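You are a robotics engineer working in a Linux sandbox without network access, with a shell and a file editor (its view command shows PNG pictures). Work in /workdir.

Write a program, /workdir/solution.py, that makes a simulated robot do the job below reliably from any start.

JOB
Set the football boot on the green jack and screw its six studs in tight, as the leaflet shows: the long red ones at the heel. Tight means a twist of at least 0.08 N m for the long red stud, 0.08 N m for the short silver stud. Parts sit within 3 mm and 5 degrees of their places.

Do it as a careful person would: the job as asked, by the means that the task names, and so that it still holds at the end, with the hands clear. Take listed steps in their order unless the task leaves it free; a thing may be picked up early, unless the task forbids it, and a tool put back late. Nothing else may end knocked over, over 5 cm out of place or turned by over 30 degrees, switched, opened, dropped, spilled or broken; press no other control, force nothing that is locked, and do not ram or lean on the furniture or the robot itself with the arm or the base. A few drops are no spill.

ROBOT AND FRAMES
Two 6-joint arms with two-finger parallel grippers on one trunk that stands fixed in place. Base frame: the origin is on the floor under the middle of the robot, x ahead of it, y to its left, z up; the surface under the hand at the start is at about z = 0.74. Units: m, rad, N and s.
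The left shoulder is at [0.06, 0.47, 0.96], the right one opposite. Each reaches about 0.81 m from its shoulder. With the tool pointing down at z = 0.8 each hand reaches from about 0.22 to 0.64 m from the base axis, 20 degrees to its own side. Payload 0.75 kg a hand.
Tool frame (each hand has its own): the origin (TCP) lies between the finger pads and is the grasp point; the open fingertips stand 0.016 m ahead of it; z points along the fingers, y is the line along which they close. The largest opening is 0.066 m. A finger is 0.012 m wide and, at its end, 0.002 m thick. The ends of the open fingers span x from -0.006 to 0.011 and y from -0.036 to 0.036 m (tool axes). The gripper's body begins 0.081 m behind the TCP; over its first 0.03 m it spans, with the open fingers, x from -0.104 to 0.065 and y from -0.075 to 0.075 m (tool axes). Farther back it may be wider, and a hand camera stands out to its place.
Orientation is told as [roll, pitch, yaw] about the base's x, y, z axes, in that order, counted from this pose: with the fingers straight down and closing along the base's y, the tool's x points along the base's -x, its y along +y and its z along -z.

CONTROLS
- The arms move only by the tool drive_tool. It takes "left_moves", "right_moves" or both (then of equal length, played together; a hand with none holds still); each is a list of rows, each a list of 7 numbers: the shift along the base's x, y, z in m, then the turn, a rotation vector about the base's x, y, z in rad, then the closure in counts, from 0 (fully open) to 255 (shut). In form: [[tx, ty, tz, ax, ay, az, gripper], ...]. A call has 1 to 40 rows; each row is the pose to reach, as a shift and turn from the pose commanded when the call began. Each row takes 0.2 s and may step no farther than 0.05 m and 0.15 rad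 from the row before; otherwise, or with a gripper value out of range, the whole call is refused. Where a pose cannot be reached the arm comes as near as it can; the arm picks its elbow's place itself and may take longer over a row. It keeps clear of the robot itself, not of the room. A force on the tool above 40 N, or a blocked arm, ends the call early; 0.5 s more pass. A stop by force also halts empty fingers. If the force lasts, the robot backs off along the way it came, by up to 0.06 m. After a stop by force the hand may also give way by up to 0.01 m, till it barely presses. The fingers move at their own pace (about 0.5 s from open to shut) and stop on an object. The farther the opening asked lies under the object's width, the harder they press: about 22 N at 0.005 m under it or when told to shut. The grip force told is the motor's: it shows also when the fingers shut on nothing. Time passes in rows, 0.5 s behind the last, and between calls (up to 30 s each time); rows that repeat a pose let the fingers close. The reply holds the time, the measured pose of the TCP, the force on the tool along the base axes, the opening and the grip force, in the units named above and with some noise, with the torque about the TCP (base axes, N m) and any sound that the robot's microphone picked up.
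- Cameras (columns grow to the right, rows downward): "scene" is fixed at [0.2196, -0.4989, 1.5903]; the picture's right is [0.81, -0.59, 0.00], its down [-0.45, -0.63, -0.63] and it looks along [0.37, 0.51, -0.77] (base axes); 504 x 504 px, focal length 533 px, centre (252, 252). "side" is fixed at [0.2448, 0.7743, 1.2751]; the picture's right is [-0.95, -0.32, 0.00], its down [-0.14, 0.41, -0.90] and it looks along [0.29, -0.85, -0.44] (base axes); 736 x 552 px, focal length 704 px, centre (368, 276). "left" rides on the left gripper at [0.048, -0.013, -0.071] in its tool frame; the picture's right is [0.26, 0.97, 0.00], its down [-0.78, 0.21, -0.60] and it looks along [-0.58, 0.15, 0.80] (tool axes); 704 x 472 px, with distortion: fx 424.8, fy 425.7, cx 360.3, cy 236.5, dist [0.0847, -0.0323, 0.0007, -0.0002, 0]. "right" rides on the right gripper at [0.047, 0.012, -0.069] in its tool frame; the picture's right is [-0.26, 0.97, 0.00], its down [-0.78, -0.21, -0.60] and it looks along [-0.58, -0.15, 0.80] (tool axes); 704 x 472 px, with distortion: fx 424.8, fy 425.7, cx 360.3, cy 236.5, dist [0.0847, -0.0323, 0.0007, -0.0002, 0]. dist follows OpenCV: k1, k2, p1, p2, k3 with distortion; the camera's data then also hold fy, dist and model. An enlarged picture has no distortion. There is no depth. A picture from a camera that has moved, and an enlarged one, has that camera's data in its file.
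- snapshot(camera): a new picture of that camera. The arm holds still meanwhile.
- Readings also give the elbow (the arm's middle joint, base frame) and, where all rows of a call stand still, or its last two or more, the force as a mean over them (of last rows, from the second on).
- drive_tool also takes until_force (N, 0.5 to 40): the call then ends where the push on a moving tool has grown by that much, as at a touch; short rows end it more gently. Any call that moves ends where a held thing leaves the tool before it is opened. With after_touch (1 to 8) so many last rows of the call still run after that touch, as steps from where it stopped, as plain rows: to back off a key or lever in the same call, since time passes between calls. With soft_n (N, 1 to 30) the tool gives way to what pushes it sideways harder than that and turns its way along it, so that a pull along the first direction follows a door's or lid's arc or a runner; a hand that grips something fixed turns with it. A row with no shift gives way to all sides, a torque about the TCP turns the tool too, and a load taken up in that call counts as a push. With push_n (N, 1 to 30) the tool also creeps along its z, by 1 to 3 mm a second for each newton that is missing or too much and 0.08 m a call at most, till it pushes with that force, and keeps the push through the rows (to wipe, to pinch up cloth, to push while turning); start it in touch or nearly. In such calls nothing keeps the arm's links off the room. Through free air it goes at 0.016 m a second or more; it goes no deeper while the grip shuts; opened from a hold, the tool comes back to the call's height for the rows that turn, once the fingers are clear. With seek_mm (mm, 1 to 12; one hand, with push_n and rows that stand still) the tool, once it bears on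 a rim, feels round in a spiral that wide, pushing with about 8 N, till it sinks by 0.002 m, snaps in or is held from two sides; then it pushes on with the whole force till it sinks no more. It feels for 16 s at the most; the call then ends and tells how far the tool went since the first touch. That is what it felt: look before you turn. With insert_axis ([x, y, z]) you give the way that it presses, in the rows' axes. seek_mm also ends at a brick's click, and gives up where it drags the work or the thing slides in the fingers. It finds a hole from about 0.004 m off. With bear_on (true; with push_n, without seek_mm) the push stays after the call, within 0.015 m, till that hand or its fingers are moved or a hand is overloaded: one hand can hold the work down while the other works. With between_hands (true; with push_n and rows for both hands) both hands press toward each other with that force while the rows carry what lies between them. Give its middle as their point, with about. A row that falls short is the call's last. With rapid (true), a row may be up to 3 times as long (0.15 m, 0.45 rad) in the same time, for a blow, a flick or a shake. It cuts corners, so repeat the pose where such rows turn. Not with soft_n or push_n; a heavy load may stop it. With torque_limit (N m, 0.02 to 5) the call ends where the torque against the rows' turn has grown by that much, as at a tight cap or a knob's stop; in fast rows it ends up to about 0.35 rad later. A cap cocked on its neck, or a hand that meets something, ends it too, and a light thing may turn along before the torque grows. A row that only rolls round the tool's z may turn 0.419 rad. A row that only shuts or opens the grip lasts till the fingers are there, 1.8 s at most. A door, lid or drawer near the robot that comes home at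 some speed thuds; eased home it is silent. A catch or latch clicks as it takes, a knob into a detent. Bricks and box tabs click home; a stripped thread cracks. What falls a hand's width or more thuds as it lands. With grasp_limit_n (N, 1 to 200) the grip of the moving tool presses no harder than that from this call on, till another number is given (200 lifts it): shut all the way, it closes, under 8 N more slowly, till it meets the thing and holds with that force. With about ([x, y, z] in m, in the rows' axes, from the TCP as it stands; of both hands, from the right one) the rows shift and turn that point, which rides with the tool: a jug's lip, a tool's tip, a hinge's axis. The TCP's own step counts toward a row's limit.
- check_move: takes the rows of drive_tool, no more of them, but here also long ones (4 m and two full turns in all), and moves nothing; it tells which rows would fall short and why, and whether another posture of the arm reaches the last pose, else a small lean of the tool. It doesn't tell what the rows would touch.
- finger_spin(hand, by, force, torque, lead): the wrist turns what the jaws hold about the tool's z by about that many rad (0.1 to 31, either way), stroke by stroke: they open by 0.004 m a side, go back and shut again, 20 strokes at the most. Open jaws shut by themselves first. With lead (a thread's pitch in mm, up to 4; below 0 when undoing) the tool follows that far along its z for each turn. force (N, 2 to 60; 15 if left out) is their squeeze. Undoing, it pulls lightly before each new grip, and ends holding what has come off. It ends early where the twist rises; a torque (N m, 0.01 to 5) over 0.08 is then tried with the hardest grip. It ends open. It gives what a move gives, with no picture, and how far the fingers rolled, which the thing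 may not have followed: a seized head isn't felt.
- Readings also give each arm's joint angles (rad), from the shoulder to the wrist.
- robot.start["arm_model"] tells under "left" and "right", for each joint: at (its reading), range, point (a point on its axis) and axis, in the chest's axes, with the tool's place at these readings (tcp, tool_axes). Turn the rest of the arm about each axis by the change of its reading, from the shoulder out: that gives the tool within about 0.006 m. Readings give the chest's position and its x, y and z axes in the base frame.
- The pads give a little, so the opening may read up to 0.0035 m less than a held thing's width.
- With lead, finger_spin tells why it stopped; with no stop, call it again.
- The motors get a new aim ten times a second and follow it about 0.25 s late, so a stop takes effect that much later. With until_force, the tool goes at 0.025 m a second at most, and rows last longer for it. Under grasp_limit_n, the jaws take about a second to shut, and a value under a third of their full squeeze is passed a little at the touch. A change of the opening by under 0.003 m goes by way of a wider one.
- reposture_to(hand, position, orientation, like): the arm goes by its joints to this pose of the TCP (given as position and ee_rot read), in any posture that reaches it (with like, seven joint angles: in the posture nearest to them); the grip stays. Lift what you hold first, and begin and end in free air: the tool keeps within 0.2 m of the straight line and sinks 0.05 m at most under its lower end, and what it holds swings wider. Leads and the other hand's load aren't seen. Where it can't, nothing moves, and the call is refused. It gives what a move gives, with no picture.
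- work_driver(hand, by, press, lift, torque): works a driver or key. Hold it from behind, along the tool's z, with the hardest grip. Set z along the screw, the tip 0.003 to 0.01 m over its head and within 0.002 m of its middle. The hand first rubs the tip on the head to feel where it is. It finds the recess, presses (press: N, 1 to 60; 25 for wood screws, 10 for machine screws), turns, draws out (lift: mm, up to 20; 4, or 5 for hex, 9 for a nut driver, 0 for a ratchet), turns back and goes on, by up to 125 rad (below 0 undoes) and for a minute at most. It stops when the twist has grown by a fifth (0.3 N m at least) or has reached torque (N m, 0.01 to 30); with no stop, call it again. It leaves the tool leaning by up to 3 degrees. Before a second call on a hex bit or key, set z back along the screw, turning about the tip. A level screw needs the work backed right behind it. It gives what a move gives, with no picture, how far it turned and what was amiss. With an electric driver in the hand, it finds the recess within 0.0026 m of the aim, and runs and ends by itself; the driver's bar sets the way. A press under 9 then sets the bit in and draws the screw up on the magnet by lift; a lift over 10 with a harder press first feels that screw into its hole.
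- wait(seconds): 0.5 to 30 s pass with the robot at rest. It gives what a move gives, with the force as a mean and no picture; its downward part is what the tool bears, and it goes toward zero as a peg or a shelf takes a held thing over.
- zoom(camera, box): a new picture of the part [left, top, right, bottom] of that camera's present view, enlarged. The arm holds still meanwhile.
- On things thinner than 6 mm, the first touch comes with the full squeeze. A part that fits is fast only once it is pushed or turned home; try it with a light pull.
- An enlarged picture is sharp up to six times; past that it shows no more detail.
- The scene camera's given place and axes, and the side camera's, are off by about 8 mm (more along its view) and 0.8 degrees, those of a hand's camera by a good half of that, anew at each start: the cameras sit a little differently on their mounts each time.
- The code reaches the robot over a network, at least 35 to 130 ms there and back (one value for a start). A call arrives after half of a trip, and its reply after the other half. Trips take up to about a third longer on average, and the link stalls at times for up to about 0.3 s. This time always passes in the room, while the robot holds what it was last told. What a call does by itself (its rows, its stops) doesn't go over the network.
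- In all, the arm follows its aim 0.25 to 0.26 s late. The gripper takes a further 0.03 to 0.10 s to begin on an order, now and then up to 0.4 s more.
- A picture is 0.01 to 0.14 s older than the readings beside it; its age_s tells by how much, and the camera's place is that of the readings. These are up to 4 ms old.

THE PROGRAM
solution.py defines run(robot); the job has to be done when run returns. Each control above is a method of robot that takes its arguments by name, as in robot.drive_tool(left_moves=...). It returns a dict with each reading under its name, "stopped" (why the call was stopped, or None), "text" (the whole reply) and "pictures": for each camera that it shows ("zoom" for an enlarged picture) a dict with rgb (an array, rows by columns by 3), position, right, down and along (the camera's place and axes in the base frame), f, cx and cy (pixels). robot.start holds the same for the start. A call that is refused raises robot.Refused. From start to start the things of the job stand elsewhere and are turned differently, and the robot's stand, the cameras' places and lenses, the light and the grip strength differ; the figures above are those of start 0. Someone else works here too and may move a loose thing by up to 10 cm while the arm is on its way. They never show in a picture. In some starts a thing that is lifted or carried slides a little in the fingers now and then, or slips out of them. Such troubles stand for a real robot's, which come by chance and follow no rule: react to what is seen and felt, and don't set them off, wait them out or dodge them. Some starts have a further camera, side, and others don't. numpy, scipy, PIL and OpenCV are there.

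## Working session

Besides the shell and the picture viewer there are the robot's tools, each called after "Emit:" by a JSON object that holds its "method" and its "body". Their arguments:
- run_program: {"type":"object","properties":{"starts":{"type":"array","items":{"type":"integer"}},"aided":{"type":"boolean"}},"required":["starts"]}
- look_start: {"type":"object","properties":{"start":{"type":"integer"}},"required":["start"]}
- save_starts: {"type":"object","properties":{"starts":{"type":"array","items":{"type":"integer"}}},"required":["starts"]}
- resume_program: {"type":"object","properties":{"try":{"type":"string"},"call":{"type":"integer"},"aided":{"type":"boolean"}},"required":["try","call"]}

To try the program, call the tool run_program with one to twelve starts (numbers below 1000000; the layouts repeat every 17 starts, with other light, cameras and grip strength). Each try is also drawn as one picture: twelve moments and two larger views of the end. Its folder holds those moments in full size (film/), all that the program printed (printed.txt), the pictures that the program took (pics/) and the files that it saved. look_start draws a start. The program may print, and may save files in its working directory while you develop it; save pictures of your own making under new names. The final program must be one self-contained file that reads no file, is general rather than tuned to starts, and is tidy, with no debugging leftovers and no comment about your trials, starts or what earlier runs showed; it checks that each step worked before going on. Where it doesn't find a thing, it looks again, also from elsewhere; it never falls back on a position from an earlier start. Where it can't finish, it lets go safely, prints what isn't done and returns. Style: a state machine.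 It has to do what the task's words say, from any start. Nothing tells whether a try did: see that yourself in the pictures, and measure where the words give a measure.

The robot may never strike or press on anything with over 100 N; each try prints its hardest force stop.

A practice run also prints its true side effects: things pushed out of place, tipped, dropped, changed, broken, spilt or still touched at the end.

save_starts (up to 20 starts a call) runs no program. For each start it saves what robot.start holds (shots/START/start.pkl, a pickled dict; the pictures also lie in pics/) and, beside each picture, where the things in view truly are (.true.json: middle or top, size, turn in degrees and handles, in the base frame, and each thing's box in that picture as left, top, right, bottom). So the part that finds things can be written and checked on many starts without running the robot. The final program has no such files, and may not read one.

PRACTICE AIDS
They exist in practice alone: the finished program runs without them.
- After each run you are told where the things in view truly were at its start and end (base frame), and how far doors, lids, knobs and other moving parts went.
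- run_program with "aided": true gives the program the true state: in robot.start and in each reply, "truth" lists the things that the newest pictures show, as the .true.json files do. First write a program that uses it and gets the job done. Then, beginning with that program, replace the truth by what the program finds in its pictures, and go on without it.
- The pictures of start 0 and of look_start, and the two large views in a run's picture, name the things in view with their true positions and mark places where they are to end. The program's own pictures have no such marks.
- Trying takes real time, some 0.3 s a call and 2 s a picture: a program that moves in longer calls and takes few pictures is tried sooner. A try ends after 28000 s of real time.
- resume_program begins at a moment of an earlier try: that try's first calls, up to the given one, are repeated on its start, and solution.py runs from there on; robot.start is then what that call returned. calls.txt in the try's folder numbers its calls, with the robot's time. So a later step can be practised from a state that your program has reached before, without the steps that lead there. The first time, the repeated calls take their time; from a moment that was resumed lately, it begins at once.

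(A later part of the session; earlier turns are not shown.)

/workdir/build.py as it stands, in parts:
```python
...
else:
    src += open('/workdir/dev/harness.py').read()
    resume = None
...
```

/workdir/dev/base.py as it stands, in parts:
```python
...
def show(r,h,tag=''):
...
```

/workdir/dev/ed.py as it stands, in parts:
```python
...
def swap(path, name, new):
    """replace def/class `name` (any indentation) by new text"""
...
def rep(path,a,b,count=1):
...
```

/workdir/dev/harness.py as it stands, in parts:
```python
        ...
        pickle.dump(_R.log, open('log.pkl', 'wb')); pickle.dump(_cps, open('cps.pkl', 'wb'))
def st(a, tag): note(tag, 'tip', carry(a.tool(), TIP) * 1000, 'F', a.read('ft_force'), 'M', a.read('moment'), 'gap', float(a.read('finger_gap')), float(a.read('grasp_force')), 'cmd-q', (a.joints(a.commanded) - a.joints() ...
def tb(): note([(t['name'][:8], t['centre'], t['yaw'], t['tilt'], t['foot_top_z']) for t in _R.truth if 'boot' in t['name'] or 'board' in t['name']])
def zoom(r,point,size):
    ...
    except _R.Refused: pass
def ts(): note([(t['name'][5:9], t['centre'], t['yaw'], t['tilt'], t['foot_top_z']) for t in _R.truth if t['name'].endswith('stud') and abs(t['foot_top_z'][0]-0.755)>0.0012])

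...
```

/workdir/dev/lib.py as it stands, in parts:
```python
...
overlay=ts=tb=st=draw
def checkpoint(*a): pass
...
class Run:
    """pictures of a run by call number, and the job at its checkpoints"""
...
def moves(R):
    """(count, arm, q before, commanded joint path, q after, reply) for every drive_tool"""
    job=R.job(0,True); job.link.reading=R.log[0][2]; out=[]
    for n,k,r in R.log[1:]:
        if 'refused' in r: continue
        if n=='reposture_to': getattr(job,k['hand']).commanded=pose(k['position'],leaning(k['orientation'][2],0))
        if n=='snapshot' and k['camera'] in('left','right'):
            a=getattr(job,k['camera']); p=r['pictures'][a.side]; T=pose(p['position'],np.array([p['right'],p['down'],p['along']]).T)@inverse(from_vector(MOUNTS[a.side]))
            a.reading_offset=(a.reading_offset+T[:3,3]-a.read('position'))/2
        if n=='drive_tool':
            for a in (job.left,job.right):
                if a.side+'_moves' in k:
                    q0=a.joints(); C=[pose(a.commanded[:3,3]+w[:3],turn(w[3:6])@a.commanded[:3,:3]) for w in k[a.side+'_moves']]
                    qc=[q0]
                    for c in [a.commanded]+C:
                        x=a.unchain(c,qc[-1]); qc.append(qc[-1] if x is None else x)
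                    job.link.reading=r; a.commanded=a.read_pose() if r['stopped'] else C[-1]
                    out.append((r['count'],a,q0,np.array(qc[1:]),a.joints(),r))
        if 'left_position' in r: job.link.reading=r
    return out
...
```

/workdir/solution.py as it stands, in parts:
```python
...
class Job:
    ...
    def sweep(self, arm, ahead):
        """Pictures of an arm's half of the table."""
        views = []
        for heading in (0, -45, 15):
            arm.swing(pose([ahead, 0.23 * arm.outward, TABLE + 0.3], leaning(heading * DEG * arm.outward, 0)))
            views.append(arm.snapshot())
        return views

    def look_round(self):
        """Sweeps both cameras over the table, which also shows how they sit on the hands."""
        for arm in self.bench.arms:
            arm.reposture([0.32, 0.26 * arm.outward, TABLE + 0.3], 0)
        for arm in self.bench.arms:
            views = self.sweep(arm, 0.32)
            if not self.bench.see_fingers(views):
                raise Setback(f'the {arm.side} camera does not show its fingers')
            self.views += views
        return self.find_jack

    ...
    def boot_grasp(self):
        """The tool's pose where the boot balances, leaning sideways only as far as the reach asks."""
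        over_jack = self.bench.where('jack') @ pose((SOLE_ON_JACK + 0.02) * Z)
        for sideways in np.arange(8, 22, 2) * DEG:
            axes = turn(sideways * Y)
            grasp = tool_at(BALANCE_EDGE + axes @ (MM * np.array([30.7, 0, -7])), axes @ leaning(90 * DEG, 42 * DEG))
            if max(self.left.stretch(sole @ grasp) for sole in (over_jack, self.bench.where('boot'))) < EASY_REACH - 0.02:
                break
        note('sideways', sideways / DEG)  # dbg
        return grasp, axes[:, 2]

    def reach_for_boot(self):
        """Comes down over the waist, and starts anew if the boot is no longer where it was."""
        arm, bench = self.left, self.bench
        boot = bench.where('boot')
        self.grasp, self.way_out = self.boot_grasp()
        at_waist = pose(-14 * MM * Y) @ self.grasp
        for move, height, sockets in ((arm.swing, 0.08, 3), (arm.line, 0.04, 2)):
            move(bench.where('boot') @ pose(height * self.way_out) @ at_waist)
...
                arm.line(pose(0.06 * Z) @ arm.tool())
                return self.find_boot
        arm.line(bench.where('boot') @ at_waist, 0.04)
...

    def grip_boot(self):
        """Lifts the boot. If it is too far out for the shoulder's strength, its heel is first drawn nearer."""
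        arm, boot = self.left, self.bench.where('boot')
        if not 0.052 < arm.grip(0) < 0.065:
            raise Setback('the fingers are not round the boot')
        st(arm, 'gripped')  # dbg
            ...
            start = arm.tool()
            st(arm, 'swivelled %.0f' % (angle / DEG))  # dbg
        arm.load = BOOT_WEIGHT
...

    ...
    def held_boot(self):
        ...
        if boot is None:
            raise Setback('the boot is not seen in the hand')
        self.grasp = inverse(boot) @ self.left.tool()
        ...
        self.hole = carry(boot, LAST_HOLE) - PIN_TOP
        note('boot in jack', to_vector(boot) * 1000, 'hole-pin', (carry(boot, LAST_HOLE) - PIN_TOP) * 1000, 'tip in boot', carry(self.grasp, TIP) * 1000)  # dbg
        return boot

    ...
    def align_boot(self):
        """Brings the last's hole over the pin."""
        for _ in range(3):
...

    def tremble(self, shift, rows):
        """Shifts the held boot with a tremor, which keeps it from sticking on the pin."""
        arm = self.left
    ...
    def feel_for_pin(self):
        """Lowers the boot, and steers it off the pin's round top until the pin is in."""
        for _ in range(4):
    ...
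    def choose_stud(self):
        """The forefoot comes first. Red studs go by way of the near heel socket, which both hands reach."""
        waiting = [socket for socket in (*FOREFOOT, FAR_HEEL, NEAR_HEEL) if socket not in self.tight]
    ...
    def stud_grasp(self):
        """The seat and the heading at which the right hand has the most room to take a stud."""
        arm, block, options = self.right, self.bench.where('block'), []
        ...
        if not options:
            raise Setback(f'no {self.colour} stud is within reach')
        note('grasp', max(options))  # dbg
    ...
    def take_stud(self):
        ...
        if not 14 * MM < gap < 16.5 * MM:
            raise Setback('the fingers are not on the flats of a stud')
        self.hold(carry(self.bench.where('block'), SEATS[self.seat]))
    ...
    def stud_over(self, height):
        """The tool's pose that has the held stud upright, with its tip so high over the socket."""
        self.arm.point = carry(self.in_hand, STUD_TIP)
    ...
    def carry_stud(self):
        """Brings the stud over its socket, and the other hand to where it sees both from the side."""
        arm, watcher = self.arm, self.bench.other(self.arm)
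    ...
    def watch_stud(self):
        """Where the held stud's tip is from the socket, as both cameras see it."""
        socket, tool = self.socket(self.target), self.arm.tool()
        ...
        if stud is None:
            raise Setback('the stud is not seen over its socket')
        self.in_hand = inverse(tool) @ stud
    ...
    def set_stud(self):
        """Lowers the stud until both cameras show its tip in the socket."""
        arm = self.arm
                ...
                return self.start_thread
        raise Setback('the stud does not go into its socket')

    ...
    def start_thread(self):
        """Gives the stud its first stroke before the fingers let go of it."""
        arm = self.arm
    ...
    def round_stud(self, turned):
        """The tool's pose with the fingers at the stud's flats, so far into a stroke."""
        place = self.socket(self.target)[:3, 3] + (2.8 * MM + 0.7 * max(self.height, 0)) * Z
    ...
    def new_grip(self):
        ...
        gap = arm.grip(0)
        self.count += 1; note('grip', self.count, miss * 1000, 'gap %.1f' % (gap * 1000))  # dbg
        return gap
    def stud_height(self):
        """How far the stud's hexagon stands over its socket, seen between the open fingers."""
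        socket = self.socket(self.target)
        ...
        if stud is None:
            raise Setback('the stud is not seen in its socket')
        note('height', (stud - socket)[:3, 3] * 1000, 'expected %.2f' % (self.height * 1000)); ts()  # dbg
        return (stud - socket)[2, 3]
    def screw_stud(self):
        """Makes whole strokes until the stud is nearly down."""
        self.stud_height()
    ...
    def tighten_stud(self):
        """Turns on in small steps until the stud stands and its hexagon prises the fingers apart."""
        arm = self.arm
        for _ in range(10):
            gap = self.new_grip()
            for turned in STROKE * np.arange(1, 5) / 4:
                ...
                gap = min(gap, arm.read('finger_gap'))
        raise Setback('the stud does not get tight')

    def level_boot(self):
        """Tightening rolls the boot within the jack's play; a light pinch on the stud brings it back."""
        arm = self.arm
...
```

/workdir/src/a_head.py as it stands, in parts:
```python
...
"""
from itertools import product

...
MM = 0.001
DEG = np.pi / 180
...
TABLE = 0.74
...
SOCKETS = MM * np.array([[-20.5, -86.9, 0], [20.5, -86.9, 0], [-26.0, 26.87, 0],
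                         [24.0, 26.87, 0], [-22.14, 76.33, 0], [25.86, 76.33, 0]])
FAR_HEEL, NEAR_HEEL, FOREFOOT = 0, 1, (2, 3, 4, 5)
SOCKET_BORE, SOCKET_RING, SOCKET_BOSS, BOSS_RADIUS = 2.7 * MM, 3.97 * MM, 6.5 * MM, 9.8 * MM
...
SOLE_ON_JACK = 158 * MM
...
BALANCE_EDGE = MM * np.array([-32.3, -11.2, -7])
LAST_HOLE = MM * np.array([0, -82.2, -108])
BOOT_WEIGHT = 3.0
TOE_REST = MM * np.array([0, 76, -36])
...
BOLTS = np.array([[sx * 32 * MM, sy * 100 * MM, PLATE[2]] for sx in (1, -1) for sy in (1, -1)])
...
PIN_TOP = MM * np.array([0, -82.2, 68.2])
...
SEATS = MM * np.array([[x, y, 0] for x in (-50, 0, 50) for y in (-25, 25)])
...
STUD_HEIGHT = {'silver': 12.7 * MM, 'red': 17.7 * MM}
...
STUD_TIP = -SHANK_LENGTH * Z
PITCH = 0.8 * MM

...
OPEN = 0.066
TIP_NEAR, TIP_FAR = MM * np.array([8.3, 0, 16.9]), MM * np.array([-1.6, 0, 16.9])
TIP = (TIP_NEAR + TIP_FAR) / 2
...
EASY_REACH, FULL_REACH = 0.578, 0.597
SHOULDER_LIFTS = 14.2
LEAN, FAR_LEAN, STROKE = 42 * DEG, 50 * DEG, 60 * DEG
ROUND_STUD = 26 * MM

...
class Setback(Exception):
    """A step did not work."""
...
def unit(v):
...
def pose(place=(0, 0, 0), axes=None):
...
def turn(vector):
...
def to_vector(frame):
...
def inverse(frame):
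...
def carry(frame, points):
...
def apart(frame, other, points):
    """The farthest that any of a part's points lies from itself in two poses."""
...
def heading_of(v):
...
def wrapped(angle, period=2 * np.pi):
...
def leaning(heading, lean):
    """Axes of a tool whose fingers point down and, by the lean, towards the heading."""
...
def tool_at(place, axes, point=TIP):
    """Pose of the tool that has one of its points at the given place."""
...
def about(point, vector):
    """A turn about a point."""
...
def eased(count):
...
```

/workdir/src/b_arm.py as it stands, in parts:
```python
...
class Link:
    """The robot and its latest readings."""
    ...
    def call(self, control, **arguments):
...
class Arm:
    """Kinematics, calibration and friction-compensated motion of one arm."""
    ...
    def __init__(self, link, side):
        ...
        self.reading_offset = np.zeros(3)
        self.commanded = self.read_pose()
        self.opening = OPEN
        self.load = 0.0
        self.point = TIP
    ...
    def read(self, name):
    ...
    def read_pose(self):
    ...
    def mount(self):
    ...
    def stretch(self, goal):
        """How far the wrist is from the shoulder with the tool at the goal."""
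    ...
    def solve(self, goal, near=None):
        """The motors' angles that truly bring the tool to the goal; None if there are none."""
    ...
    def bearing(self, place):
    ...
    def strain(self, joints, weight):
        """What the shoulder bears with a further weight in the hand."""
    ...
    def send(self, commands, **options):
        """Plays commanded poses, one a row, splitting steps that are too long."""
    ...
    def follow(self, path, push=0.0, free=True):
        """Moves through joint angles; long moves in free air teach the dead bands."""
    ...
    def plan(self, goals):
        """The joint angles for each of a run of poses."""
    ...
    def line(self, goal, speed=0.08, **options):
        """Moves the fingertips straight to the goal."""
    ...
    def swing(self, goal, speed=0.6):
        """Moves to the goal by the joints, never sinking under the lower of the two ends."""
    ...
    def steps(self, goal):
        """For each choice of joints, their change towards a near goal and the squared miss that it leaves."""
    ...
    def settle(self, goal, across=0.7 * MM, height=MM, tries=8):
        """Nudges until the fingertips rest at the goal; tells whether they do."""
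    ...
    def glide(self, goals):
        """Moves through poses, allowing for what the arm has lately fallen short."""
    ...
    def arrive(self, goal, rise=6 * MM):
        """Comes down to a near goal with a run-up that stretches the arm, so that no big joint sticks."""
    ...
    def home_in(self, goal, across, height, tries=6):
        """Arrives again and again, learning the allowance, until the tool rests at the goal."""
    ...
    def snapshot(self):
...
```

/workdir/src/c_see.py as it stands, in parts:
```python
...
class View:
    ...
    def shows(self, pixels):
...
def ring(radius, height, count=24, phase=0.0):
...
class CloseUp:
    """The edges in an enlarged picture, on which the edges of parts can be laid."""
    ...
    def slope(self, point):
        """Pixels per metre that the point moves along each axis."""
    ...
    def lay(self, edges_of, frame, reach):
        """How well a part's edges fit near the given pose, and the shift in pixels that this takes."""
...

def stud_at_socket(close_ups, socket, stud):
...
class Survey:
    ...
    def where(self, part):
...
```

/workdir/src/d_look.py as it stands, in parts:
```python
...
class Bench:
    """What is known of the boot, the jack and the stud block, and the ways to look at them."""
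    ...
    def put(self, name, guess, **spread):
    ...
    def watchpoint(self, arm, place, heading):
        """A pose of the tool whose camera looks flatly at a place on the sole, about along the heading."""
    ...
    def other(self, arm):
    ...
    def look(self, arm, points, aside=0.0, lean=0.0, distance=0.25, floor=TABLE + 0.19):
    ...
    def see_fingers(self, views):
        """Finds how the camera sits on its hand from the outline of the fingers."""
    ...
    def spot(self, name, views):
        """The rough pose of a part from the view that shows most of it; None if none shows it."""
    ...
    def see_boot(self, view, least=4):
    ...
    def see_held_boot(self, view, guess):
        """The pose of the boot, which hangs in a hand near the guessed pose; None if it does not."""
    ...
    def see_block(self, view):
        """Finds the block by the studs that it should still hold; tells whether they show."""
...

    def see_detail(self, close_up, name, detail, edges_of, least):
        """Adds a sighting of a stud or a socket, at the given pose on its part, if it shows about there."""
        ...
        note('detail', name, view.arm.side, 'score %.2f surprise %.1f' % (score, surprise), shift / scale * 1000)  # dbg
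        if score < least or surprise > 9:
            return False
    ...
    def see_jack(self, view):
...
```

```bash
cd /workdir && cat > src/e_job.py <<'E'
# ---------------------------------------------------------------- the job

class Job:
    """The state machine. A state is a method that returns the next one; after a setback comes the remedy."""

    PATIENCE = 7

    def __init__(self, robot):
        self.link = Link(robot)
        self.left, self.right = Arm(self.link, 'left'), Arm(self.link, 'right')
        self.bench = Bench([self.left, self.right])
        self.remedy, self.setbacks = self.look_round, 0
        self.views = []
        # The boot: whether it is on the jack, the tool's pose on it, and how it hangs over the pin.
        self.on_jack = False
        self.grasp = self.way_out = self.pitch = self.hole = None
        # The studs: the sockets that are done, and the hand, way and state of the one being worked on.
        self.tight = set()
        self.arm = self.colour = self.seat = self.target = self.heading = self.lean = None
        self.in_hand = self.height = self.turned = None

    def run(self, state):
        while state:
            checkpoint(self, state)  # dbg
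            try:
                state = state()
            except Setback as setback:
                note('SETBACK', setback); tb(); ts()  # dbg
                print(f'{state.__name__}: {setback}')
                self.setbacks += 1
                state = self.remedy if self.setbacks < self.PATIENCE else self.give_up

    # ------------------------------------------------------------ getting about

    def parking_place(self, arm):
        return pose([0.3, 0.36 * arm.outward, TABLE + 0.29], leaning(0, 0))

    def park(self, arm):
        if np.linalg.norm(arm.miss(self.parking_place(arm))) > 0.03:
            arm.swing(self.parking_place(arm))
        if arm.adrift:
            arm.reposture(self.parking_place(arm))

    def withdraw(self, arm):
        """Takes a hand up off the work, clear of the boot on the jack, and parks it."""
        tool = arm.tool()
        rise = TABLE + SOLE_ON_JACK + 0.06 - carry(tool, TIP)[2]
        if rise > 0:
            arm.line(pose(rise * Z + 0.2 * rise * unit(arm.shoulder - tool[:3, 3])) @ tool, 0.05)
        self.park(arm)

    def sweep(self, arm, ahead):
        """Pictures of an arm's half of the table."""
        views = []
        for heading in (0, -45, 15):
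            arm.swing(pose([ahead, 0.23 * arm.outward, TABLE + 0.3], leaning(heading * DEG * arm.outward, 0)))
            views.append(arm.snapshot())
        return views

    def search(self, name, arm):
        """Takes in the rough pose of a part; after each setback it is sought from other places."""
        arm.opening = OPEN
        guess = self.bench.spot(name, self.views or self.sweep(arm, (0.34, 0.4, 0.28)[self.setbacks % 3]))
        if guess is None:
            raise Setback(f'the {name} is not seen')
        self.bench.put(name, guess, height=0.002)

    def look_round(self):
        """Sweeps both cameras over the table, which also shows how they sit on the hands."""
        self.views = []
        for arm in self.bench.arms:
            arm.reposture(pose([0.32, 0.26 * arm.outward, TABLE + 0.3], leaning(0, 0)))
        for arm in self.bench.arms:
            views = self.sweep(arm, (0.32, 0.37, 0.27)[self.setbacks % 3])
            if not self.bench.see_fingers(views):
                raise Setback(f'the {arm.side} camera does not show its fingers')
            self.views += views
        return self.find_jack

    def find_jack(self):
        bench = self.bench
        self.search('jack', self.right)
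        for arm in (self.right, self.left):
            self.park(bench.other(arm))
            seen = [bench.see_jack(bench.look(arm, carry(bench.where('jack'), BOLTS * [1.4, 1.15, 1]), *view))
                    for view in ((0, 0, 0.33), (20 * DEG * arm.outward, 10 * DEG, 0.33))]
            if not any(seen):
                raise Setback(f'the {arm.side} camera does not make out the jack')
        return self.find_boot

    # ------------------------------------------------------------ the boot

    def seated(self):
        return self.bench.where('jack') @ pose(SOLE_ON_JACK * Z)

    def over_jack(self):
        return np.linalg.norm((self.left.tool() - self.seated())[:2, 3]) < 0.06

    def find_boot(self):
        bench, self.remedy = self.bench, self.recover_boot
        self.search('boot', self.left)
        self.views = []
        for view in ((0, 0, 0.3), (25 * DEG, 20 * DEG, 0.24), (-20 * DEG, 5 * DEG, 0.22), (-35 * DEG, 35 * DEG, 0.22)):
            seen = bench.see_boot(bench.look(self.left, carry(bench.where('boot'), SOCKETS), *view), 5)
        if not seen:
            raise Setback("the boot's sockets are not made out")
        return self.reach_for_boot

    def boot_grasp(self):
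        """The tool's pose where the boot balances, leaning sideways only as far as the reach asks."""
        for sideways in np.arange(8, 22, 2) * DEG:
            axes = turn(sideways * Y)
            grasp = tool_at(BALANCE_EDGE + axes @ (MM * np.array([30.7, 0, -7])), axes @ leaning(90 * DEG, LEAN))
            soles = self.bench.where('boot'), pose(0.02 * Z) @ self.seated()
            if max(self.left.stretch(sole @ grasp) for sole in soles) < EASY_REACH - 0.02:
                break
        return grasp, axes[:, 2]

    def reach_for_boot(self):
        """Comes down over the waist, where the boot is narrowest, and checks that it is still there."""
        arm, bench = self.left, self.bench
        boot = bench.where('boot')
        self.grasp, self.way_out = self.boot_grasp()
        at_waist = pose(-14 * MM * Y) @ self.grasp
        for move, height, sockets in ((arm.swing, 0.08, 3), (arm.line, 0.04, 2)):
            move(bench.where('boot') @ pose(height * self.way_out) @ at_waist)
            if not bench.see_boot(arm.snapshot(), sockets) or apart(bench.where('boot'), boot, SOCKETS) > 6 * MM:
                raise Setback('the boot is no longer where it was')
        arm.line(bench.where('boot') @ at_waist, 0.04)
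        arm.line(bench.where('boot') @ self.grasp, 0.02)
        arm.settle(bench.where('boot') @ self.grasp, MM, 1.5 * MM, 5)
        if np.linalg.norm(arm.miss(bench.where('boot') @ self.grasp)) > 4 * MM:
            raise Setback('the fingers do not get down beside the boot')
        arm.grip(0)
        if not arm.holds(BOOT_GAPS):
            raise Setback('the fingers are not round the boot')
        self.grasp = inverse(bench.where('boot')) @ arm.tool()
        return self.watch_boot if self.over_jack() else self.lift_boot

    def lift_boot(self):
        """Lifts the boot. If it is too far out for the shoulder's strength, its heel is first drawn nearer."""
        arm, boot = self.left, self.bench.where('boot')
        for angle in np.arange(0, 15, 2) * DEG:
            start = boot @ about(TOE_REST, angle * Z) @ self.grasp
            if arm.strain(arm.plan([start])[0], BOOT_WEIGHT) < SHOULDER_LIFTS - 0.2 * self.setbacks:
                break
        if angle:
            arm.line(start, 0.02, free=False)
            st(arm, 'swivelled %.0f' % (angle / DEG)); tb()  # dbg
        start, arm.load = arm.tool(), BOOT_WEIGHT
        arm.line(pose(0.03 * Z) @ start, 0.02)
        if (arm.tool() - start)[2, 3] < 0.015:
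            arm.line(start, 0.02, free=False)
            arm.grip(OPEN)
            raise Setback('the boot does not come up')
        arm.line(pose(0.095 * Z) @ start, 0.06)
        return self.carry_boot

    def carry_boot(self):
        arm, seated = self.left, self.seated()
        arm.swing(pose(0.055 * Z + 0.015 * unit(arm.shoulder - seated[:3, 3])) @ seated @ self.grasp, 0.35)
        return self.watch_boot

    def held_boot(self):
        """The held boot's pose in the jack's frame, as the right camera sees it."""
        boot = self.bench.see_held_boot(self.right.snapshot(), self.left.tool() @ inverse(self.grasp))
        if boot is None:
            raise Setback('the boot is not seen in the hand')
        self.grasp = inverse(boot) @ self.left.tool()
        self.left.point = carry(inverse(self.grasp), LAST_HOLE)
        boot = inverse(self.bench.where('jack')) @ boot
        self.hole = carry(boot, LAST_HOLE) - PIN_TOP
        note('boot in jack', to_vector(boot) * 1000, 'hole-pin', self.hole * 1000, 'tip in boot', carry(self.grasp, TIP) * 1000)  # dbg
        return boot

    def hole_over_pin(self, height):
        """The tool's pose that has the last's hole so high over the pin."""
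        for roll in np.arange(4) * DEG:
            boot = tool_at(PIN_TOP + MM * Y + height * Z, turn(self.pitch * X) @ turn(roll * Y), LAST_HOLE)
            goal = self.bench.where('jack') @ boot @ self.grasp
            if self.left.stretch(goal) < EASY_REACH - 0.006:
                break
        return goal

    def watch_boot(self):
        """Puts the right camera over the jack, and brings the boot down near the pin."""
        arm, bench = self.left, self.bench
        points = np.vstack([carry(pose(0.055 * Z) @ self.seated(), SOCKETS), carry(self.seated(), SOCKETS),
                            carry(bench.where('jack'), BOLTS)])
        bench.see_jack(bench.look(self.right, points, 0, 0, 0.33, TABLE + 0.27))
        self.pitch = np.clip(np.arcsin(self.held_boot()[2, 1]), -2 * DEG, 5 * DEG)
        arm.load = BOOT_WEIGHT
        if self.hole[2] > 20 * MM:
            arm.line(self.hole_over_pin(12 * MM), 0.02)
            self.held_boot()
        # Out here the shoulder could not lift the boot again, so it keeps still.
        arm.usable[1] = 0
        return self.align_boot

    def align_boot(self):
        """Brings the last's hole over the pin."""
        arm = self.left
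        if self.hole[2] < 0:
            arm.settle(pose((6 * MM - self.hole[2]) * Z) @ arm.tool(), 3 * MM, 3 * MM, 3)
        for _ in range(3):
            arm.settle(self.hole_over_pin(6 * MM), 0.8 * MM, 3 * MM, 4)
            self.held_boot()
            if np.linalg.norm(self.hole[:2] - [0, MM]) < 1.3 * MM:
                break
        return self.feel_for_pin

    def tremble(self, shift, rows):
        """Shifts the held boot with a tremor, which keeps it from sticking on the pin."""
        arm = self.left
        step, _ = next(arm.steps(pose(shift) @ arm.tool()))
        row = np.arange(1, rows + 1)[:, None]
        arm.follow(arm.joints() + row / rows * step + np.sin(row * np.pi / 3) * [0, 0, 0, 0, 0, 0.008], free=False)
        self.held_boot()

    def feel_for_pin(self):
        """Lowers the boot, and steers it off the pin's round top until the pin is in."""
        for _ in range(4):
            self.tremble(self.bench.where('jack')[:3, :3] @ (-8 * MM * Z - self.hole), 24)
            if np.linalg.norm(self.hole[:2]) > 4 * MM:
                break
            if self.hole[2] < -4.5 * MM:
                return self.lower_boot
        raise Setback('the pin does not enter the last')

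    def lower_boot(self):
        arm = self.left
        arm.usable[1] = 1
        for _ in range(4):
            left_to_go = (arm.tool() - self.seated() @ self.grasp)[2, 3]
            if left_to_go < 2.5 * MM:
                break
            self.tremble(-(left_to_go + 3 * MM) * Z, 18)
        arm.load, arm.point = 0, TIP
        arm.line(arm.tool(), free=False)
        arm.grip(OPEN)
        arm.line(pose(self.seated()[:3, :3] @ (0.05 * self.way_out - 0.01 * Y)) @ arm.tool(), 0.03)
        return self.check_boot

    def check_boot(self):
        """Looks at the boot on the jack with both cameras, which also fits both arms to its sockets."""
        bench, seen = self.bench, 0
        bench.put('boot', self.seated(), tilt=0.05)
        for arm in bench.arms:
            self.park(bench.other(arm))
            for wish in ((0, 10 * DEG, 0.26), (0, 35 * DEG, 0.2)):
                view = bench.look(arm, carry(self.seated(), SOCKETS), *wish, TABLE + 0.21)
                seen += bench.see_boot(view, 5)
                bench.see_jack(view)
        note('seated', seen, to_vector(inverse(self.seated()) @ bench.where('boot')) * 1000, 'jack', to_vector(bench.where('jack')) * 1000); tb()  # dbg
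        if seen < 2:
            raise Setback('the boot is not seen on the jack')
        if apart(bench.where('boot'), self.seated(), [LAST_HOLE, TOE_REST]) > 4 * MM:
            self.park(self.right)
            self.remedy = self.reach_for_boot
            raise Setback('the boot does not sit right on the jack')
        self.on_jack, self.setbacks = True, 0
        return self.choose_stud

    def recover_boot(self):
        """Goes on from wherever the boot is now: in the hand, on the jack or on its board."""
        arm, self.views = self.left, []
        if arm.holds(BOOT_GAPS):
            if self.over_jack():
                return self.watch_boot
            self.put_down(arm)
        arm.usable[1], arm.load, arm.point = 1, 0, TIP
        at_jack = self.over_jack()
        arm.grip(OPEN)
        self.park(self.right)
        self.withdraw(arm)
        return self.check_boot if at_jack else self.find_boot

    # ------------------------------------------------------------ fetching a stud

    def socket(self):
        return self.bench.where('boot') @ pose(SOCKETS[self.target])

    def start_heading(self, arm):
        return arm.bearing(self.socket()[:3, 3]) + STROKE / 2

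    def choose_stud(self):
        """The forefoot comes first. Red studs go by way of the near heel socket, which both hands reach."""
        self.remedy, self.arm, self.in_hand, self.height = self.recover_stud, self.right, None, None
        waiting = [socket for socket in SOCKET_NAMES if socket not in self.tight]
        if not waiting:
            return self.finish
        if waiting[0] in FOREFOOT:
            self.colour, self.target, self.lean = 'silver', waiting[0], LEAN
            self.heading = self.start_heading(self.right)
        else:
            self.colour, self.target, self.lean = 'red', NEAR_HEEL, FAR_LEAN
            self.heading = self.start_heading(self.left) + STROKE
        return self.find_block

    def look_at_block(self, *wish):
        seats = carry(self.bench.where('block'), SEATS[list(self.bench.stock), None] + ring(15 * MM, 6 * MM, 4))
        return self.bench.see_block(self.bench.look(self.right, seats.reshape(-1, 3), *wish, TABLE + 0.2))

    def find_block(self):
        self.right.opening = OPEN
        if 'block' not in self.bench.parts or not self.look_at_block(30 * DEG, 10 * DEG, 0.25):
            self.search('block', self.right)
            if not any([self.look_at_block(0, 0, 0.27), self.look_at_block(45 * DEG, 20 * DEG, 0.22)]):
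                raise Setback('the studs are not made out in their block')
        return self.reach_for_stud

    def stud_grasp(self):
        """The seat and the heading at which the right hand has the most room to take a stud."""
        arm, stock, block, options = self.right, self.bench.stock, self.bench.where('block'), []
        tops = carry(block, [SEATS[seat] + STUD_HEIGHT[colour] * Z for seat, colour in stock.items()])
        for seat, sixth in product(stock, range(6)):
            place, heading = carry(block, SEATS[seat]), heading_of(block[:3, 1]) + sixth * STROKE
            aside = wrapped(heading - arm.bearing(place))
            if stock[seat] == self.colour and 0 < aside < 100 * DEG:
                goal = tool_at(place, leaning(heading, self.lean), TIP_NEAR)
                joints = arm.solve(goal)
                if joints is not None and arm.stretch(goal) < EASY_REACH:
                    room = np.linalg.norm(carry(goal, arm.mount()[:3, 3]) - tops, axis=1).min()
                    merit = min(room / 0.04, 1) + min(joints[4] / 0.5, 1) - 0.2 * abs(aside - 50 * DEG)
                    options.append((merit, seat, heading))
        if not options:
            raise Setback(f'no {self.colour} stud is within reach')
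        note('grasp', np.array(max(options)))  # dbg
        return max(options)[1:]

    def reach_for_stud(self):
        """Comes down round a stud in the block, checking on the way that it is still there."""
        arm, bench = self.right, self.bench
        self.seat, heading = self.stud_grasp()

        def over(height):
            place = carry(bench.where('block'), SEATS[self.seat] + height * Z)
            return tool_at(place, leaning(heading, self.lean), TIP_NEAR)

        arm.opening, arm.point = CLEAR_OF_STUD, TIP_NEAR
        arm.swing(over(0.18))
        arm.line(over(26 * MM))
        for height in (12 * MM, 2.5 * MM):
            close_up = arm.close_up(carry(over(5 * MM), TIP_NEAR))
            if not bench.see_detail(close_up, 'block', pose(SEATS[self.seat]), stud_edges):
                raise Setback('the stud is no longer where it was')
            arm.home_in(over(height), 1.2 * MM, 1.5 * MM)
        self.take_stud(carry(bench.where('block'), SEATS[self.seat]))
        arm.line(over(0.18))
        return self.carry_stud

    def take_stud(self, place):
        """Shuts the fingers on the stud that stands here and draws it out of its hole."""
        arm = self.arm
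        arm.grip(0)
        if not arm.holds(STUD_GAPS):
            raise Setback('the fingers are not on the flats of a stud')
        tool = arm.tool()
        self.in_hand, self.height = inverse(tool) @ pose(place, turn(heading_of(tool[:3, 1]) * Z)), None
        self.in_hand[1, 3] = 0
        arm.line(pose(15 * MM * Z) @ tool, 0.012)

    def stud_over(self, height):
        """The tool's pose that has the held stud upright, with its tip so high over the socket."""
        self.arm.point = carry(self.in_hand, STUD_TIP)
        stud = tool_at(self.socket()[:3, 3] + height * Z, turn((self.heading + np.pi / 2) * Z), STUD_TIP)
        return stud @ inverse(self.in_hand)

    def carry_stud(self):
        """Brings the stud over its socket, and the other hand to where it sees both from the side."""
        arm, watcher = self.arm, self.bench.other(self.arm)
        arm.swing(self.stud_over(0.04))
        across = (85, 70, 100)[self.setbacks % 3] * DEG * arm.outward
        goal = self.bench.watchpoint(watcher, self.socket()[:3, 3], self.heading + across)
        watcher.opening = OPEN
        watcher.swing(pose(0.03 * Z - 0.05 * goal[:3, 2]) @ goal)
        watcher.line(goal)
        arm.line(self.stud_over(13 * MM), 0.03)
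        arm.home_in(self.stud_over(7 * MM), 2 * MM, 2 * MM)
        return self.set_stud

    def watch_stud(self):
        """Where the held stud's tip is from the socket, as both cameras see it."""
        socket, tool = self.socket(), self.arm.tool()
        close_ups = [arm.close_up(socket[:3, 3] + 7 * MM * Z) for arm in self.bench.arms]
        stud = stud_at_socket(close_ups, socket, tool @ self.in_hand)
        overlay(close_ups, socket, stud)  # dbg
        if stud is None:
            raise Setback('the stud is not seen over its socket')
        self.in_hand = inverse(tool) @ stud
        note('tip', (carry(stud, STUD_TIP) - socket[:3, 3]) * 1000, 'tilt', stud[:2, 2] / DEG, 'in hand', (carry(self.in_hand, STUD_TIP) - TIP_NEAR) * 1000)  # dbg
        return carry(stud, STUD_TIP) - socket[:3, 3]

    def set_stud(self):
        """Lowers the stud until both cameras show its tip in the socket."""
        arm = self.arm
        self.watch_stud()
        for _ in range(8):
            arm.home_in(self.stud_over(3 * MM), 0.8 * MM, 1.2 * MM, 4)
            arm.arrive(self.stud_over(-2.5 * MM), 8 * MM)
            tip = self.watch_stud()
            if np.linalg.norm(tip[:2]) < 0.8 * MM and tip[2] < -0.45 * MM:
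                self.withdraw(self.bench.other(arm))
                return self.hand_over if (arm, self.colour) == (self.right, 'red') else self.start_thread
        raise Setback('the stud does not go into its socket')

    def let_stud_stand(self, turned):
        self.arm.grip(ROUND_STUD)
        self.bench.stock.pop(self.seat, None)
        self.arm.point, self.in_hand = TIP_NEAR, None
        self.turned, self.height = turned, THREAD_LENGTH - PITCH * turned / (2 * np.pi)

    def hand_over(self):
        """Leaves the red stud standing in its socket for the left hand."""
        self.let_stud_stand(0)
        self.withdraw(self.right)
        self.arm, self.heading, self.lean = self.left, self.heading - STROKE, LEAN
        return self.come_round_stud

    def come_round_stud(self):
        """Brings the open fingers down round the stud that stands in the socket."""
        arm, self.turned = self.arm, 0
        arm.opening, arm.point = CLEAR_OF_STUD, TIP_NEAR
        arm.swing(pose(0.05 * Z) @ self.round_stud(0))
        arm.line(pose(20 * MM * Z) @ self.round_stud(0), 0.04)
        for height in (10 * MM, 0):
            self.bench.see_detail(arm.close_up(self.socket()[:3, 3] + 7 * MM * Z), 'boot',
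                                  pose(SOCKETS[self.target]), boss_edges)
            arm.home_in(pose(height * Z) @ self.round_stud(0), 0.8 * MM, 1.5 * MM)
        self.height = self.stud_height()
        return self.pass_stud_on if self.target == NEAR_HEEL and FAR_HEEL not in self.tight else self.screw_stud

    def pass_stud_on(self):
        """Takes the red stud from the near heel socket on to the far one."""
        self.take_stud(self.socket()[:3, 3] + self.height * Z)
        self.arm.line(pose(0.02 * Z) @ self.arm.tool())
        self.target = FAR_HEEL
        self.heading = self.start_heading(self.arm)
        return self.carry_stud

    # ------------------------------------------------------------ screwing a stud in

    def start_thread(self):
        """Gives the stud its first stroke before the fingers let go of it."""
        start, place = self.stud_over(-1.5 * MM), self.socket()[:3, 3]
        self.arm.glide([about(place, -share * STROKE * Z) @ start for share in (0, *eased(12))])
        self.let_stud_stand(STROKE)
        return self.screw_stud

    def round_stud(self, turned):
        """The tool's pose with the fingers at the stud's flats, so far into a stroke."""
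        place = self.socket()[:3, 3] + (2.8 * MM + 0.7 * max(self.height, 0)) * Z
        return tool_at(place, leaning(self.heading - turned, self.lean), TIP_NEAR)

    def turn_to(self, turned):
        shares = eased(int(abs(turned - self.turned) / STROKE * 6) + 3)
        self.arm.glide([self.round_stud(self.turned + share * (turned - self.turned)) for share in (0, *shares)])
        self.turned = turned

    def new_grip(self):
        """Opens the fingers, swings back to the start of the stroke and shuts them there; gives their gap."""
        arm = self.arm
        if self.turned:
            if not arm.opening:
                arm.grip(ROUND_STUD)
            self.turn_to(0)
            arm.allowance = arm.allowance + 0.35 * arm.miss(self.round_stud(0))
        miss = arm.miss(self.round_stud(0))
        if np.linalg.norm(miss[:2]) > 1.6 * MM or abs(miss[2]) > 2 * MM:
            arm.home_in(self.round_stud(0), 1.2 * MM, 1.5 * MM)
        gap = arm.grip(0)
        note('grip %.2f' % (self.height * 1000), miss * 1000, 'gap %.1f' % (gap * 1000))  # dbg
        if gap < STUD_GAPS[0]:
            raise Setback('the fingers are not on the flats of a stud')
        return gap

    def stud_height(self):
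        """How far the stud's hexagon stands over its socket, seen between the open fingers."""
        socket = self.socket()
        close_up = self.arm.close_up(socket[:3, 3] + 5 * MM * Z)
        stud = stud_in_socket(close_up, socket, self.height)
        overlay([close_up], socket, stud)  # dbg
        if stud is None:
            raise Setback('the stud is not seen in its socket')
        note('height', (stud - socket)[:3, 3] * 1000, 'expected %.2f' % (self.height * 1000), 'off', close_up.offset / 12.4)  # dbg
        return (stud - socket)[2, 3]

    def screw_stud(self):
        """Makes whole strokes until the stud is nearly down."""
        self.height = min(self.height, self.stud_height() + 0.4 * MM)
        strokes = int(np.ceil((self.height - 0.5 * MM) / (PITCH / 6)))
        for _ in range(min(strokes, 10)):
            self.new_grip()
            self.turn_to(STROKE)
            self.height -= PITCH / 6
        self.arm.grip(ROUND_STUD)
        return self.screw_stud if strokes > 10 else self.tighten_stud

    def tighten_stud(self):
        """Turns on in small steps until the stud stands and its hexagon prises the fingers apart.

        That takes their squeeze times the width of a flat, about 0.2 N m.
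        """
        arm = self.arm
        for _ in range(9):
            gap = self.new_grip()
            for turned in STROKE * np.arange(1, 5) / 4:
                self.turn_to(turned)
                note('step', arm.gap() * 1000, arm.read('moment'), arm.read('grasp_force'))  # dbg
                if arm.gap() > gap + 0.5 * MM:
                    arm.grip(CLEAR_OF_STUD)
                    self.height = 0
                    return self.level_boot
                gap = min(gap, arm.gap())
        raise Setback('the stud does not get tight')

    def level_boot(self):
        """Tightening rolls the boot within the jack's play; a light pinch on the stud brings it back."""
        arm, along = self.arm, heading_of(self.socket()[:3, 1])
        self.turn_to(min((0, STROKE), key=lambda turned: abs(wrapped(self.heading - turned - along, np.pi))))
        arm.home_in(self.round_stud(self.turned), 0.6 * MM, 2 * MM, 4)
        arm.grip(0, 6)
        arm.grip(CLEAR_OF_STUD)
        if self.stud_height() > 0.6 * MM:
            raise Setback('the stud is not down on its socket')
        tb(); ts()  # dbg
        self.tight.add(self.target)
        self.setbacks, self.height = 0, None
        self.withdraw(arm)
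        return self.choose_stud

    def recover_stud(self):
        """Goes on from wherever the stud is now: in the hand, in its socket or in the block."""
        arm = self.arm
        self.withdraw(self.bench.other(arm))
        if self.in_hand is None or not arm.holds(STUD_GAPS):
            self.in_hand = None
            arm.grip(CLEAR_OF_STUD)
        self.withdraw(arm)
        if self.in_hand is not None:
            return self.carry_stud
        return self.choose_stud if self.height is None else self.come_round_stud

    # ------------------------------------------------------------ ending

    def put_down(self, arm):
        """Lowers what a hand holds until it rests on something."""
        start, arm.load = arm.tool(), 0
        for depth in np.arange(0.01, carry(start, TIP)[2] - TABLE - 0.005, 0.01):
            goal = pose(-depth * Z) @ start
            arm.line(goal, 0.04, free=False)
            if arm.miss(goal)[2] < -0.012:
                break

    def give_up(self):
        for arm in self.bench.arms:
            with suppress(Setback):
                if self.in_hand is not None and arm.holds(STUD_GAPS):
                    self.withdraw(arm)
                    self.put_down(arm)
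                elif arm.holds(BOOT_GAPS):
                    self.put_down(arm)
            with suppress(Setback):
                arm.grip(OPEN)
                self.withdraw(arm)
        return self.finish

    def finish(self):
        undone = ['the boot is not on the jack'] * (not self.on_jack)
        undone += [f'no tight stud at the {name}' for socket, name in SOCKET_NAMES.items() if socket not in self.tight]
        print(f'Not done: {"; ".join(undone)}.' if undone else 'Done: the boot is on the jack, with six tight studs.')


def run(robot):
    job = Job(robot)
    job.run(job.look_round)
E
cat > tmp/e.py <<'E'
exec(open('/workdir/dev/ed.py').read())
rep('a_head.py',"from itertools import product","from contextlib import suppress\nfrom itertools import product")
rep('a_head.py',"FAR_HEEL, NEAR_HEEL, FOREFOOT = 0, 1, (2, 3, 4, 5)","SOCKET_NAMES = {2: 'far ball', 3: 'near ball', 4: 'far toe', 5: 'near toe', 0: 'far heel', 1: 'near heel'}\nFAR_HEEL, NEAR_HEEL, FOREFOOT = 0, 1, (2, 3, 4, 5)")
rep('a_head.py',"PITCH = 0.8 * MM","PITCH, THREAD_LENGTH = 0.8 * MM, 4.2 * MM")
rep('a_head.py',"ROUND_STUD = 26 * MM","ROUND_STUD, CLEAR_OF_STUD = 26 * MM, 34 * MM\nBOOT_GAPS, STUD_GAPS = (52 * MM, 65 * MM), (13.8 * MM, 16.5 * MM)")
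rep('b_arm.py',"        self.opening = OPEN\n","        self.adrift = True\n        self.opening = OPEN\n")
rep('b_arm.py',"""                self.commanded = self.read_pose()
                raise Setback(reply['stopped'])""","""                self.commanded, self.adrift = self.read_pose(), True
                raise Setback(reply['stopped'].split(';')[0])""")
swap('b_arm.py','grip','''
    def gap(self):
        return float(self.read('finger_gap'))

    def holds(self, gaps):
        return not self.opening and gaps[0] < self.gap() < gaps[1]

    def grip(self, opening, squeeze=200):
        self.opening = opening
        self.send([self.commanded] * 2, grasp_limit_n=squeeze)
        return self.gap()
''')
swap('b_arm.py','reposture','''
    def reposture(self, goal):
        """Goes to a pose by the robot's own means, after which the commanded pose is known exactly."""
        angles = Rotation.from_matrix(goal[:3, :3] @ leaning(0, 0)).as_euler('xyz')
        self.link.call('reposture_to', hand=self.side, position=goal[:3, 3].tolist(), orientation=angles.tolist())
        self.commanded, self.adrift = goal, False
''')
swap('b_arm.py','pause','')
rep('d_look.py',"edges_of, least):","edges_of):")
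rep('d_look.py',"if score < least or surprise > 9:","if score < 0.22 or surprise > 9:")
swap('c_see.py','stud_at_socket','''
def stud_at_socket(close_ups, socket, stud, edges_of=socket_edges, turns=HELD_STUD_TURNS):
    """A stud's pose, measured from the socket that shows beside it; None if either does not show."""
    for close_up in close_ups:
        score, close_up.offset = close_up.lay(edges_of, socket, 9 * MM)
        note('socket %.2f' % score, close_up.offset / np.linalg.norm(close_up.slope(socket[:3, 3])[0]) * 1000)  # dbg
        if score < 0.2:
            return None
    for axis, angles, reach in turns:
        poses = [stud @ pose(axes=turn(angle * DEG * axis)) for angle in angles]
        fits = [[close_up.lay(stud_edges, frame, reach * MM) for close_up in close_ups] for frame in poses]
        best = np.argmax([sum(score for score, _ in fit) - 0.001 * abs(angle) for fit, angle in zip(fits, angles)])
        scores, shifts = zip(*fits[best])
        slopes = [close_up.slope(stud[:3, 3]) for close_up in close_ups] + [100 * np.eye(3)[:2]]
        shifts = [*shifts, 100 * (socket - stud)[:2, 3]]
        stud = pose(np.linalg.lstsq(np.vstack(slopes), np.hstack(shifts), rcond=None)[0]) @ poses[best]
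    note('stud', np.array(scores), np.hstack(shifts))  # dbg
    return stud if min(scores) > 0.17 else None


def stud_in_socket(close_up, socket, height):
    """The pose of a stud that stands about so high in a socket, turned any way; None if none shows."""
    turns = (Z, range(-30, 30, 6), 4), (Z, (-3, 0, 3), 1)
    stud = stud_at_socket([close_up], socket, socket @ pose(height * Z), boss_edges, turns)
    return stud if stud is not None and np.linalg.norm((stud - socket)[:2, 3]) < MM else None
''')
rep('c_see.py',"def stud_at_socket(","""# The search for a held stud: about which axis, by how many degrees, and how many mm far.
HELD_STUD_TURNS = ((X, range(-12, 13, 4), 5), (Y, range(-4, 5, 2), 1.5), (Z, range(-6, 7, 3), 1.5), (X, range(-2, 3), 1))


def stud_at_socket(""")
rep('e_job.py','''        arm, bench = self.left, self.bench
        boot = bench.where('boot')
''','''        arm, bench, self.remedy = self.left, self.bench, self.recover_boot
        boot = bench.where('boot')
''')
s=open('/workdir/dev/harness.py').read().replace("(t['name'][5:9], t['centre'], t['yaw'], t['tilt'], t['foot_top_z'])","(t['name'][6], *t['centre'], t['yaw'], t['tilt'])").replace("(t['name'][:8], t['centre'], t['yaw'], t['tilt'], t['foot_top_z'])","(t['name'][-5:], *t['centre'], t['yaw'], t['tilt'])")
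open('/workdir/dev/harness.py','w').write(s)
E
python tmp/e.py; cat > tmp/t1.py <<'E'
exec(open('/workdir/dev/lib.py').read())
def note(*a): pass
R=Run('039_start16'); ims=[]
for c in (153,179,204,229,242,272,335,360,385,410,435,448,477,521,570,596,621,638,666):
    v,job=R.view(c,R.job(c)); S=job.socket(); tight=c in(272,477,666); h=0 if tight else job.height
    t=time.time(); P=stud_in_socket(CloseUp(v),S,h)
    print(c,None if P is None else '%.2f'%((P-S)[2,3]*1000),'%.2f'%(h*1000),end=' | ')
print(time.time()-t)
E
python tmp/t1.py; python build.py; python -m pyflakes solution.py 2>&1 | head; nproc; free -g | head -2; df -h /workdir | tail -1
```

```text
153 3.27 3.27 | 179 2.45 2.47 | 204 1.59 1.67 | 229 0.87 0.87 | 242 0.38 0.47 | 272 0.02 0.00 | 335 4.17 4.07 | 360 3.37 3.27 | 385 2.47 2.47 | 410 1.68 1.67 | 435 0.88 0.87 | 448 0.54 0.47 | 477 0.09 0.00 | 521 4.21 4.20 | 570 2.57 2.60 | 596 1.79 1.80 | 621 0.97 1.00 | 638 0.35 0.47 | 666 0.00 0.00 | 0.12530517578125
python3.13: No module named pyflakes
2
               total        used        free      shared  buff/cache   available
Mem:               3           0           3           0           0           3
/dev/vda        252G  2.4G   79G   3% /
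```

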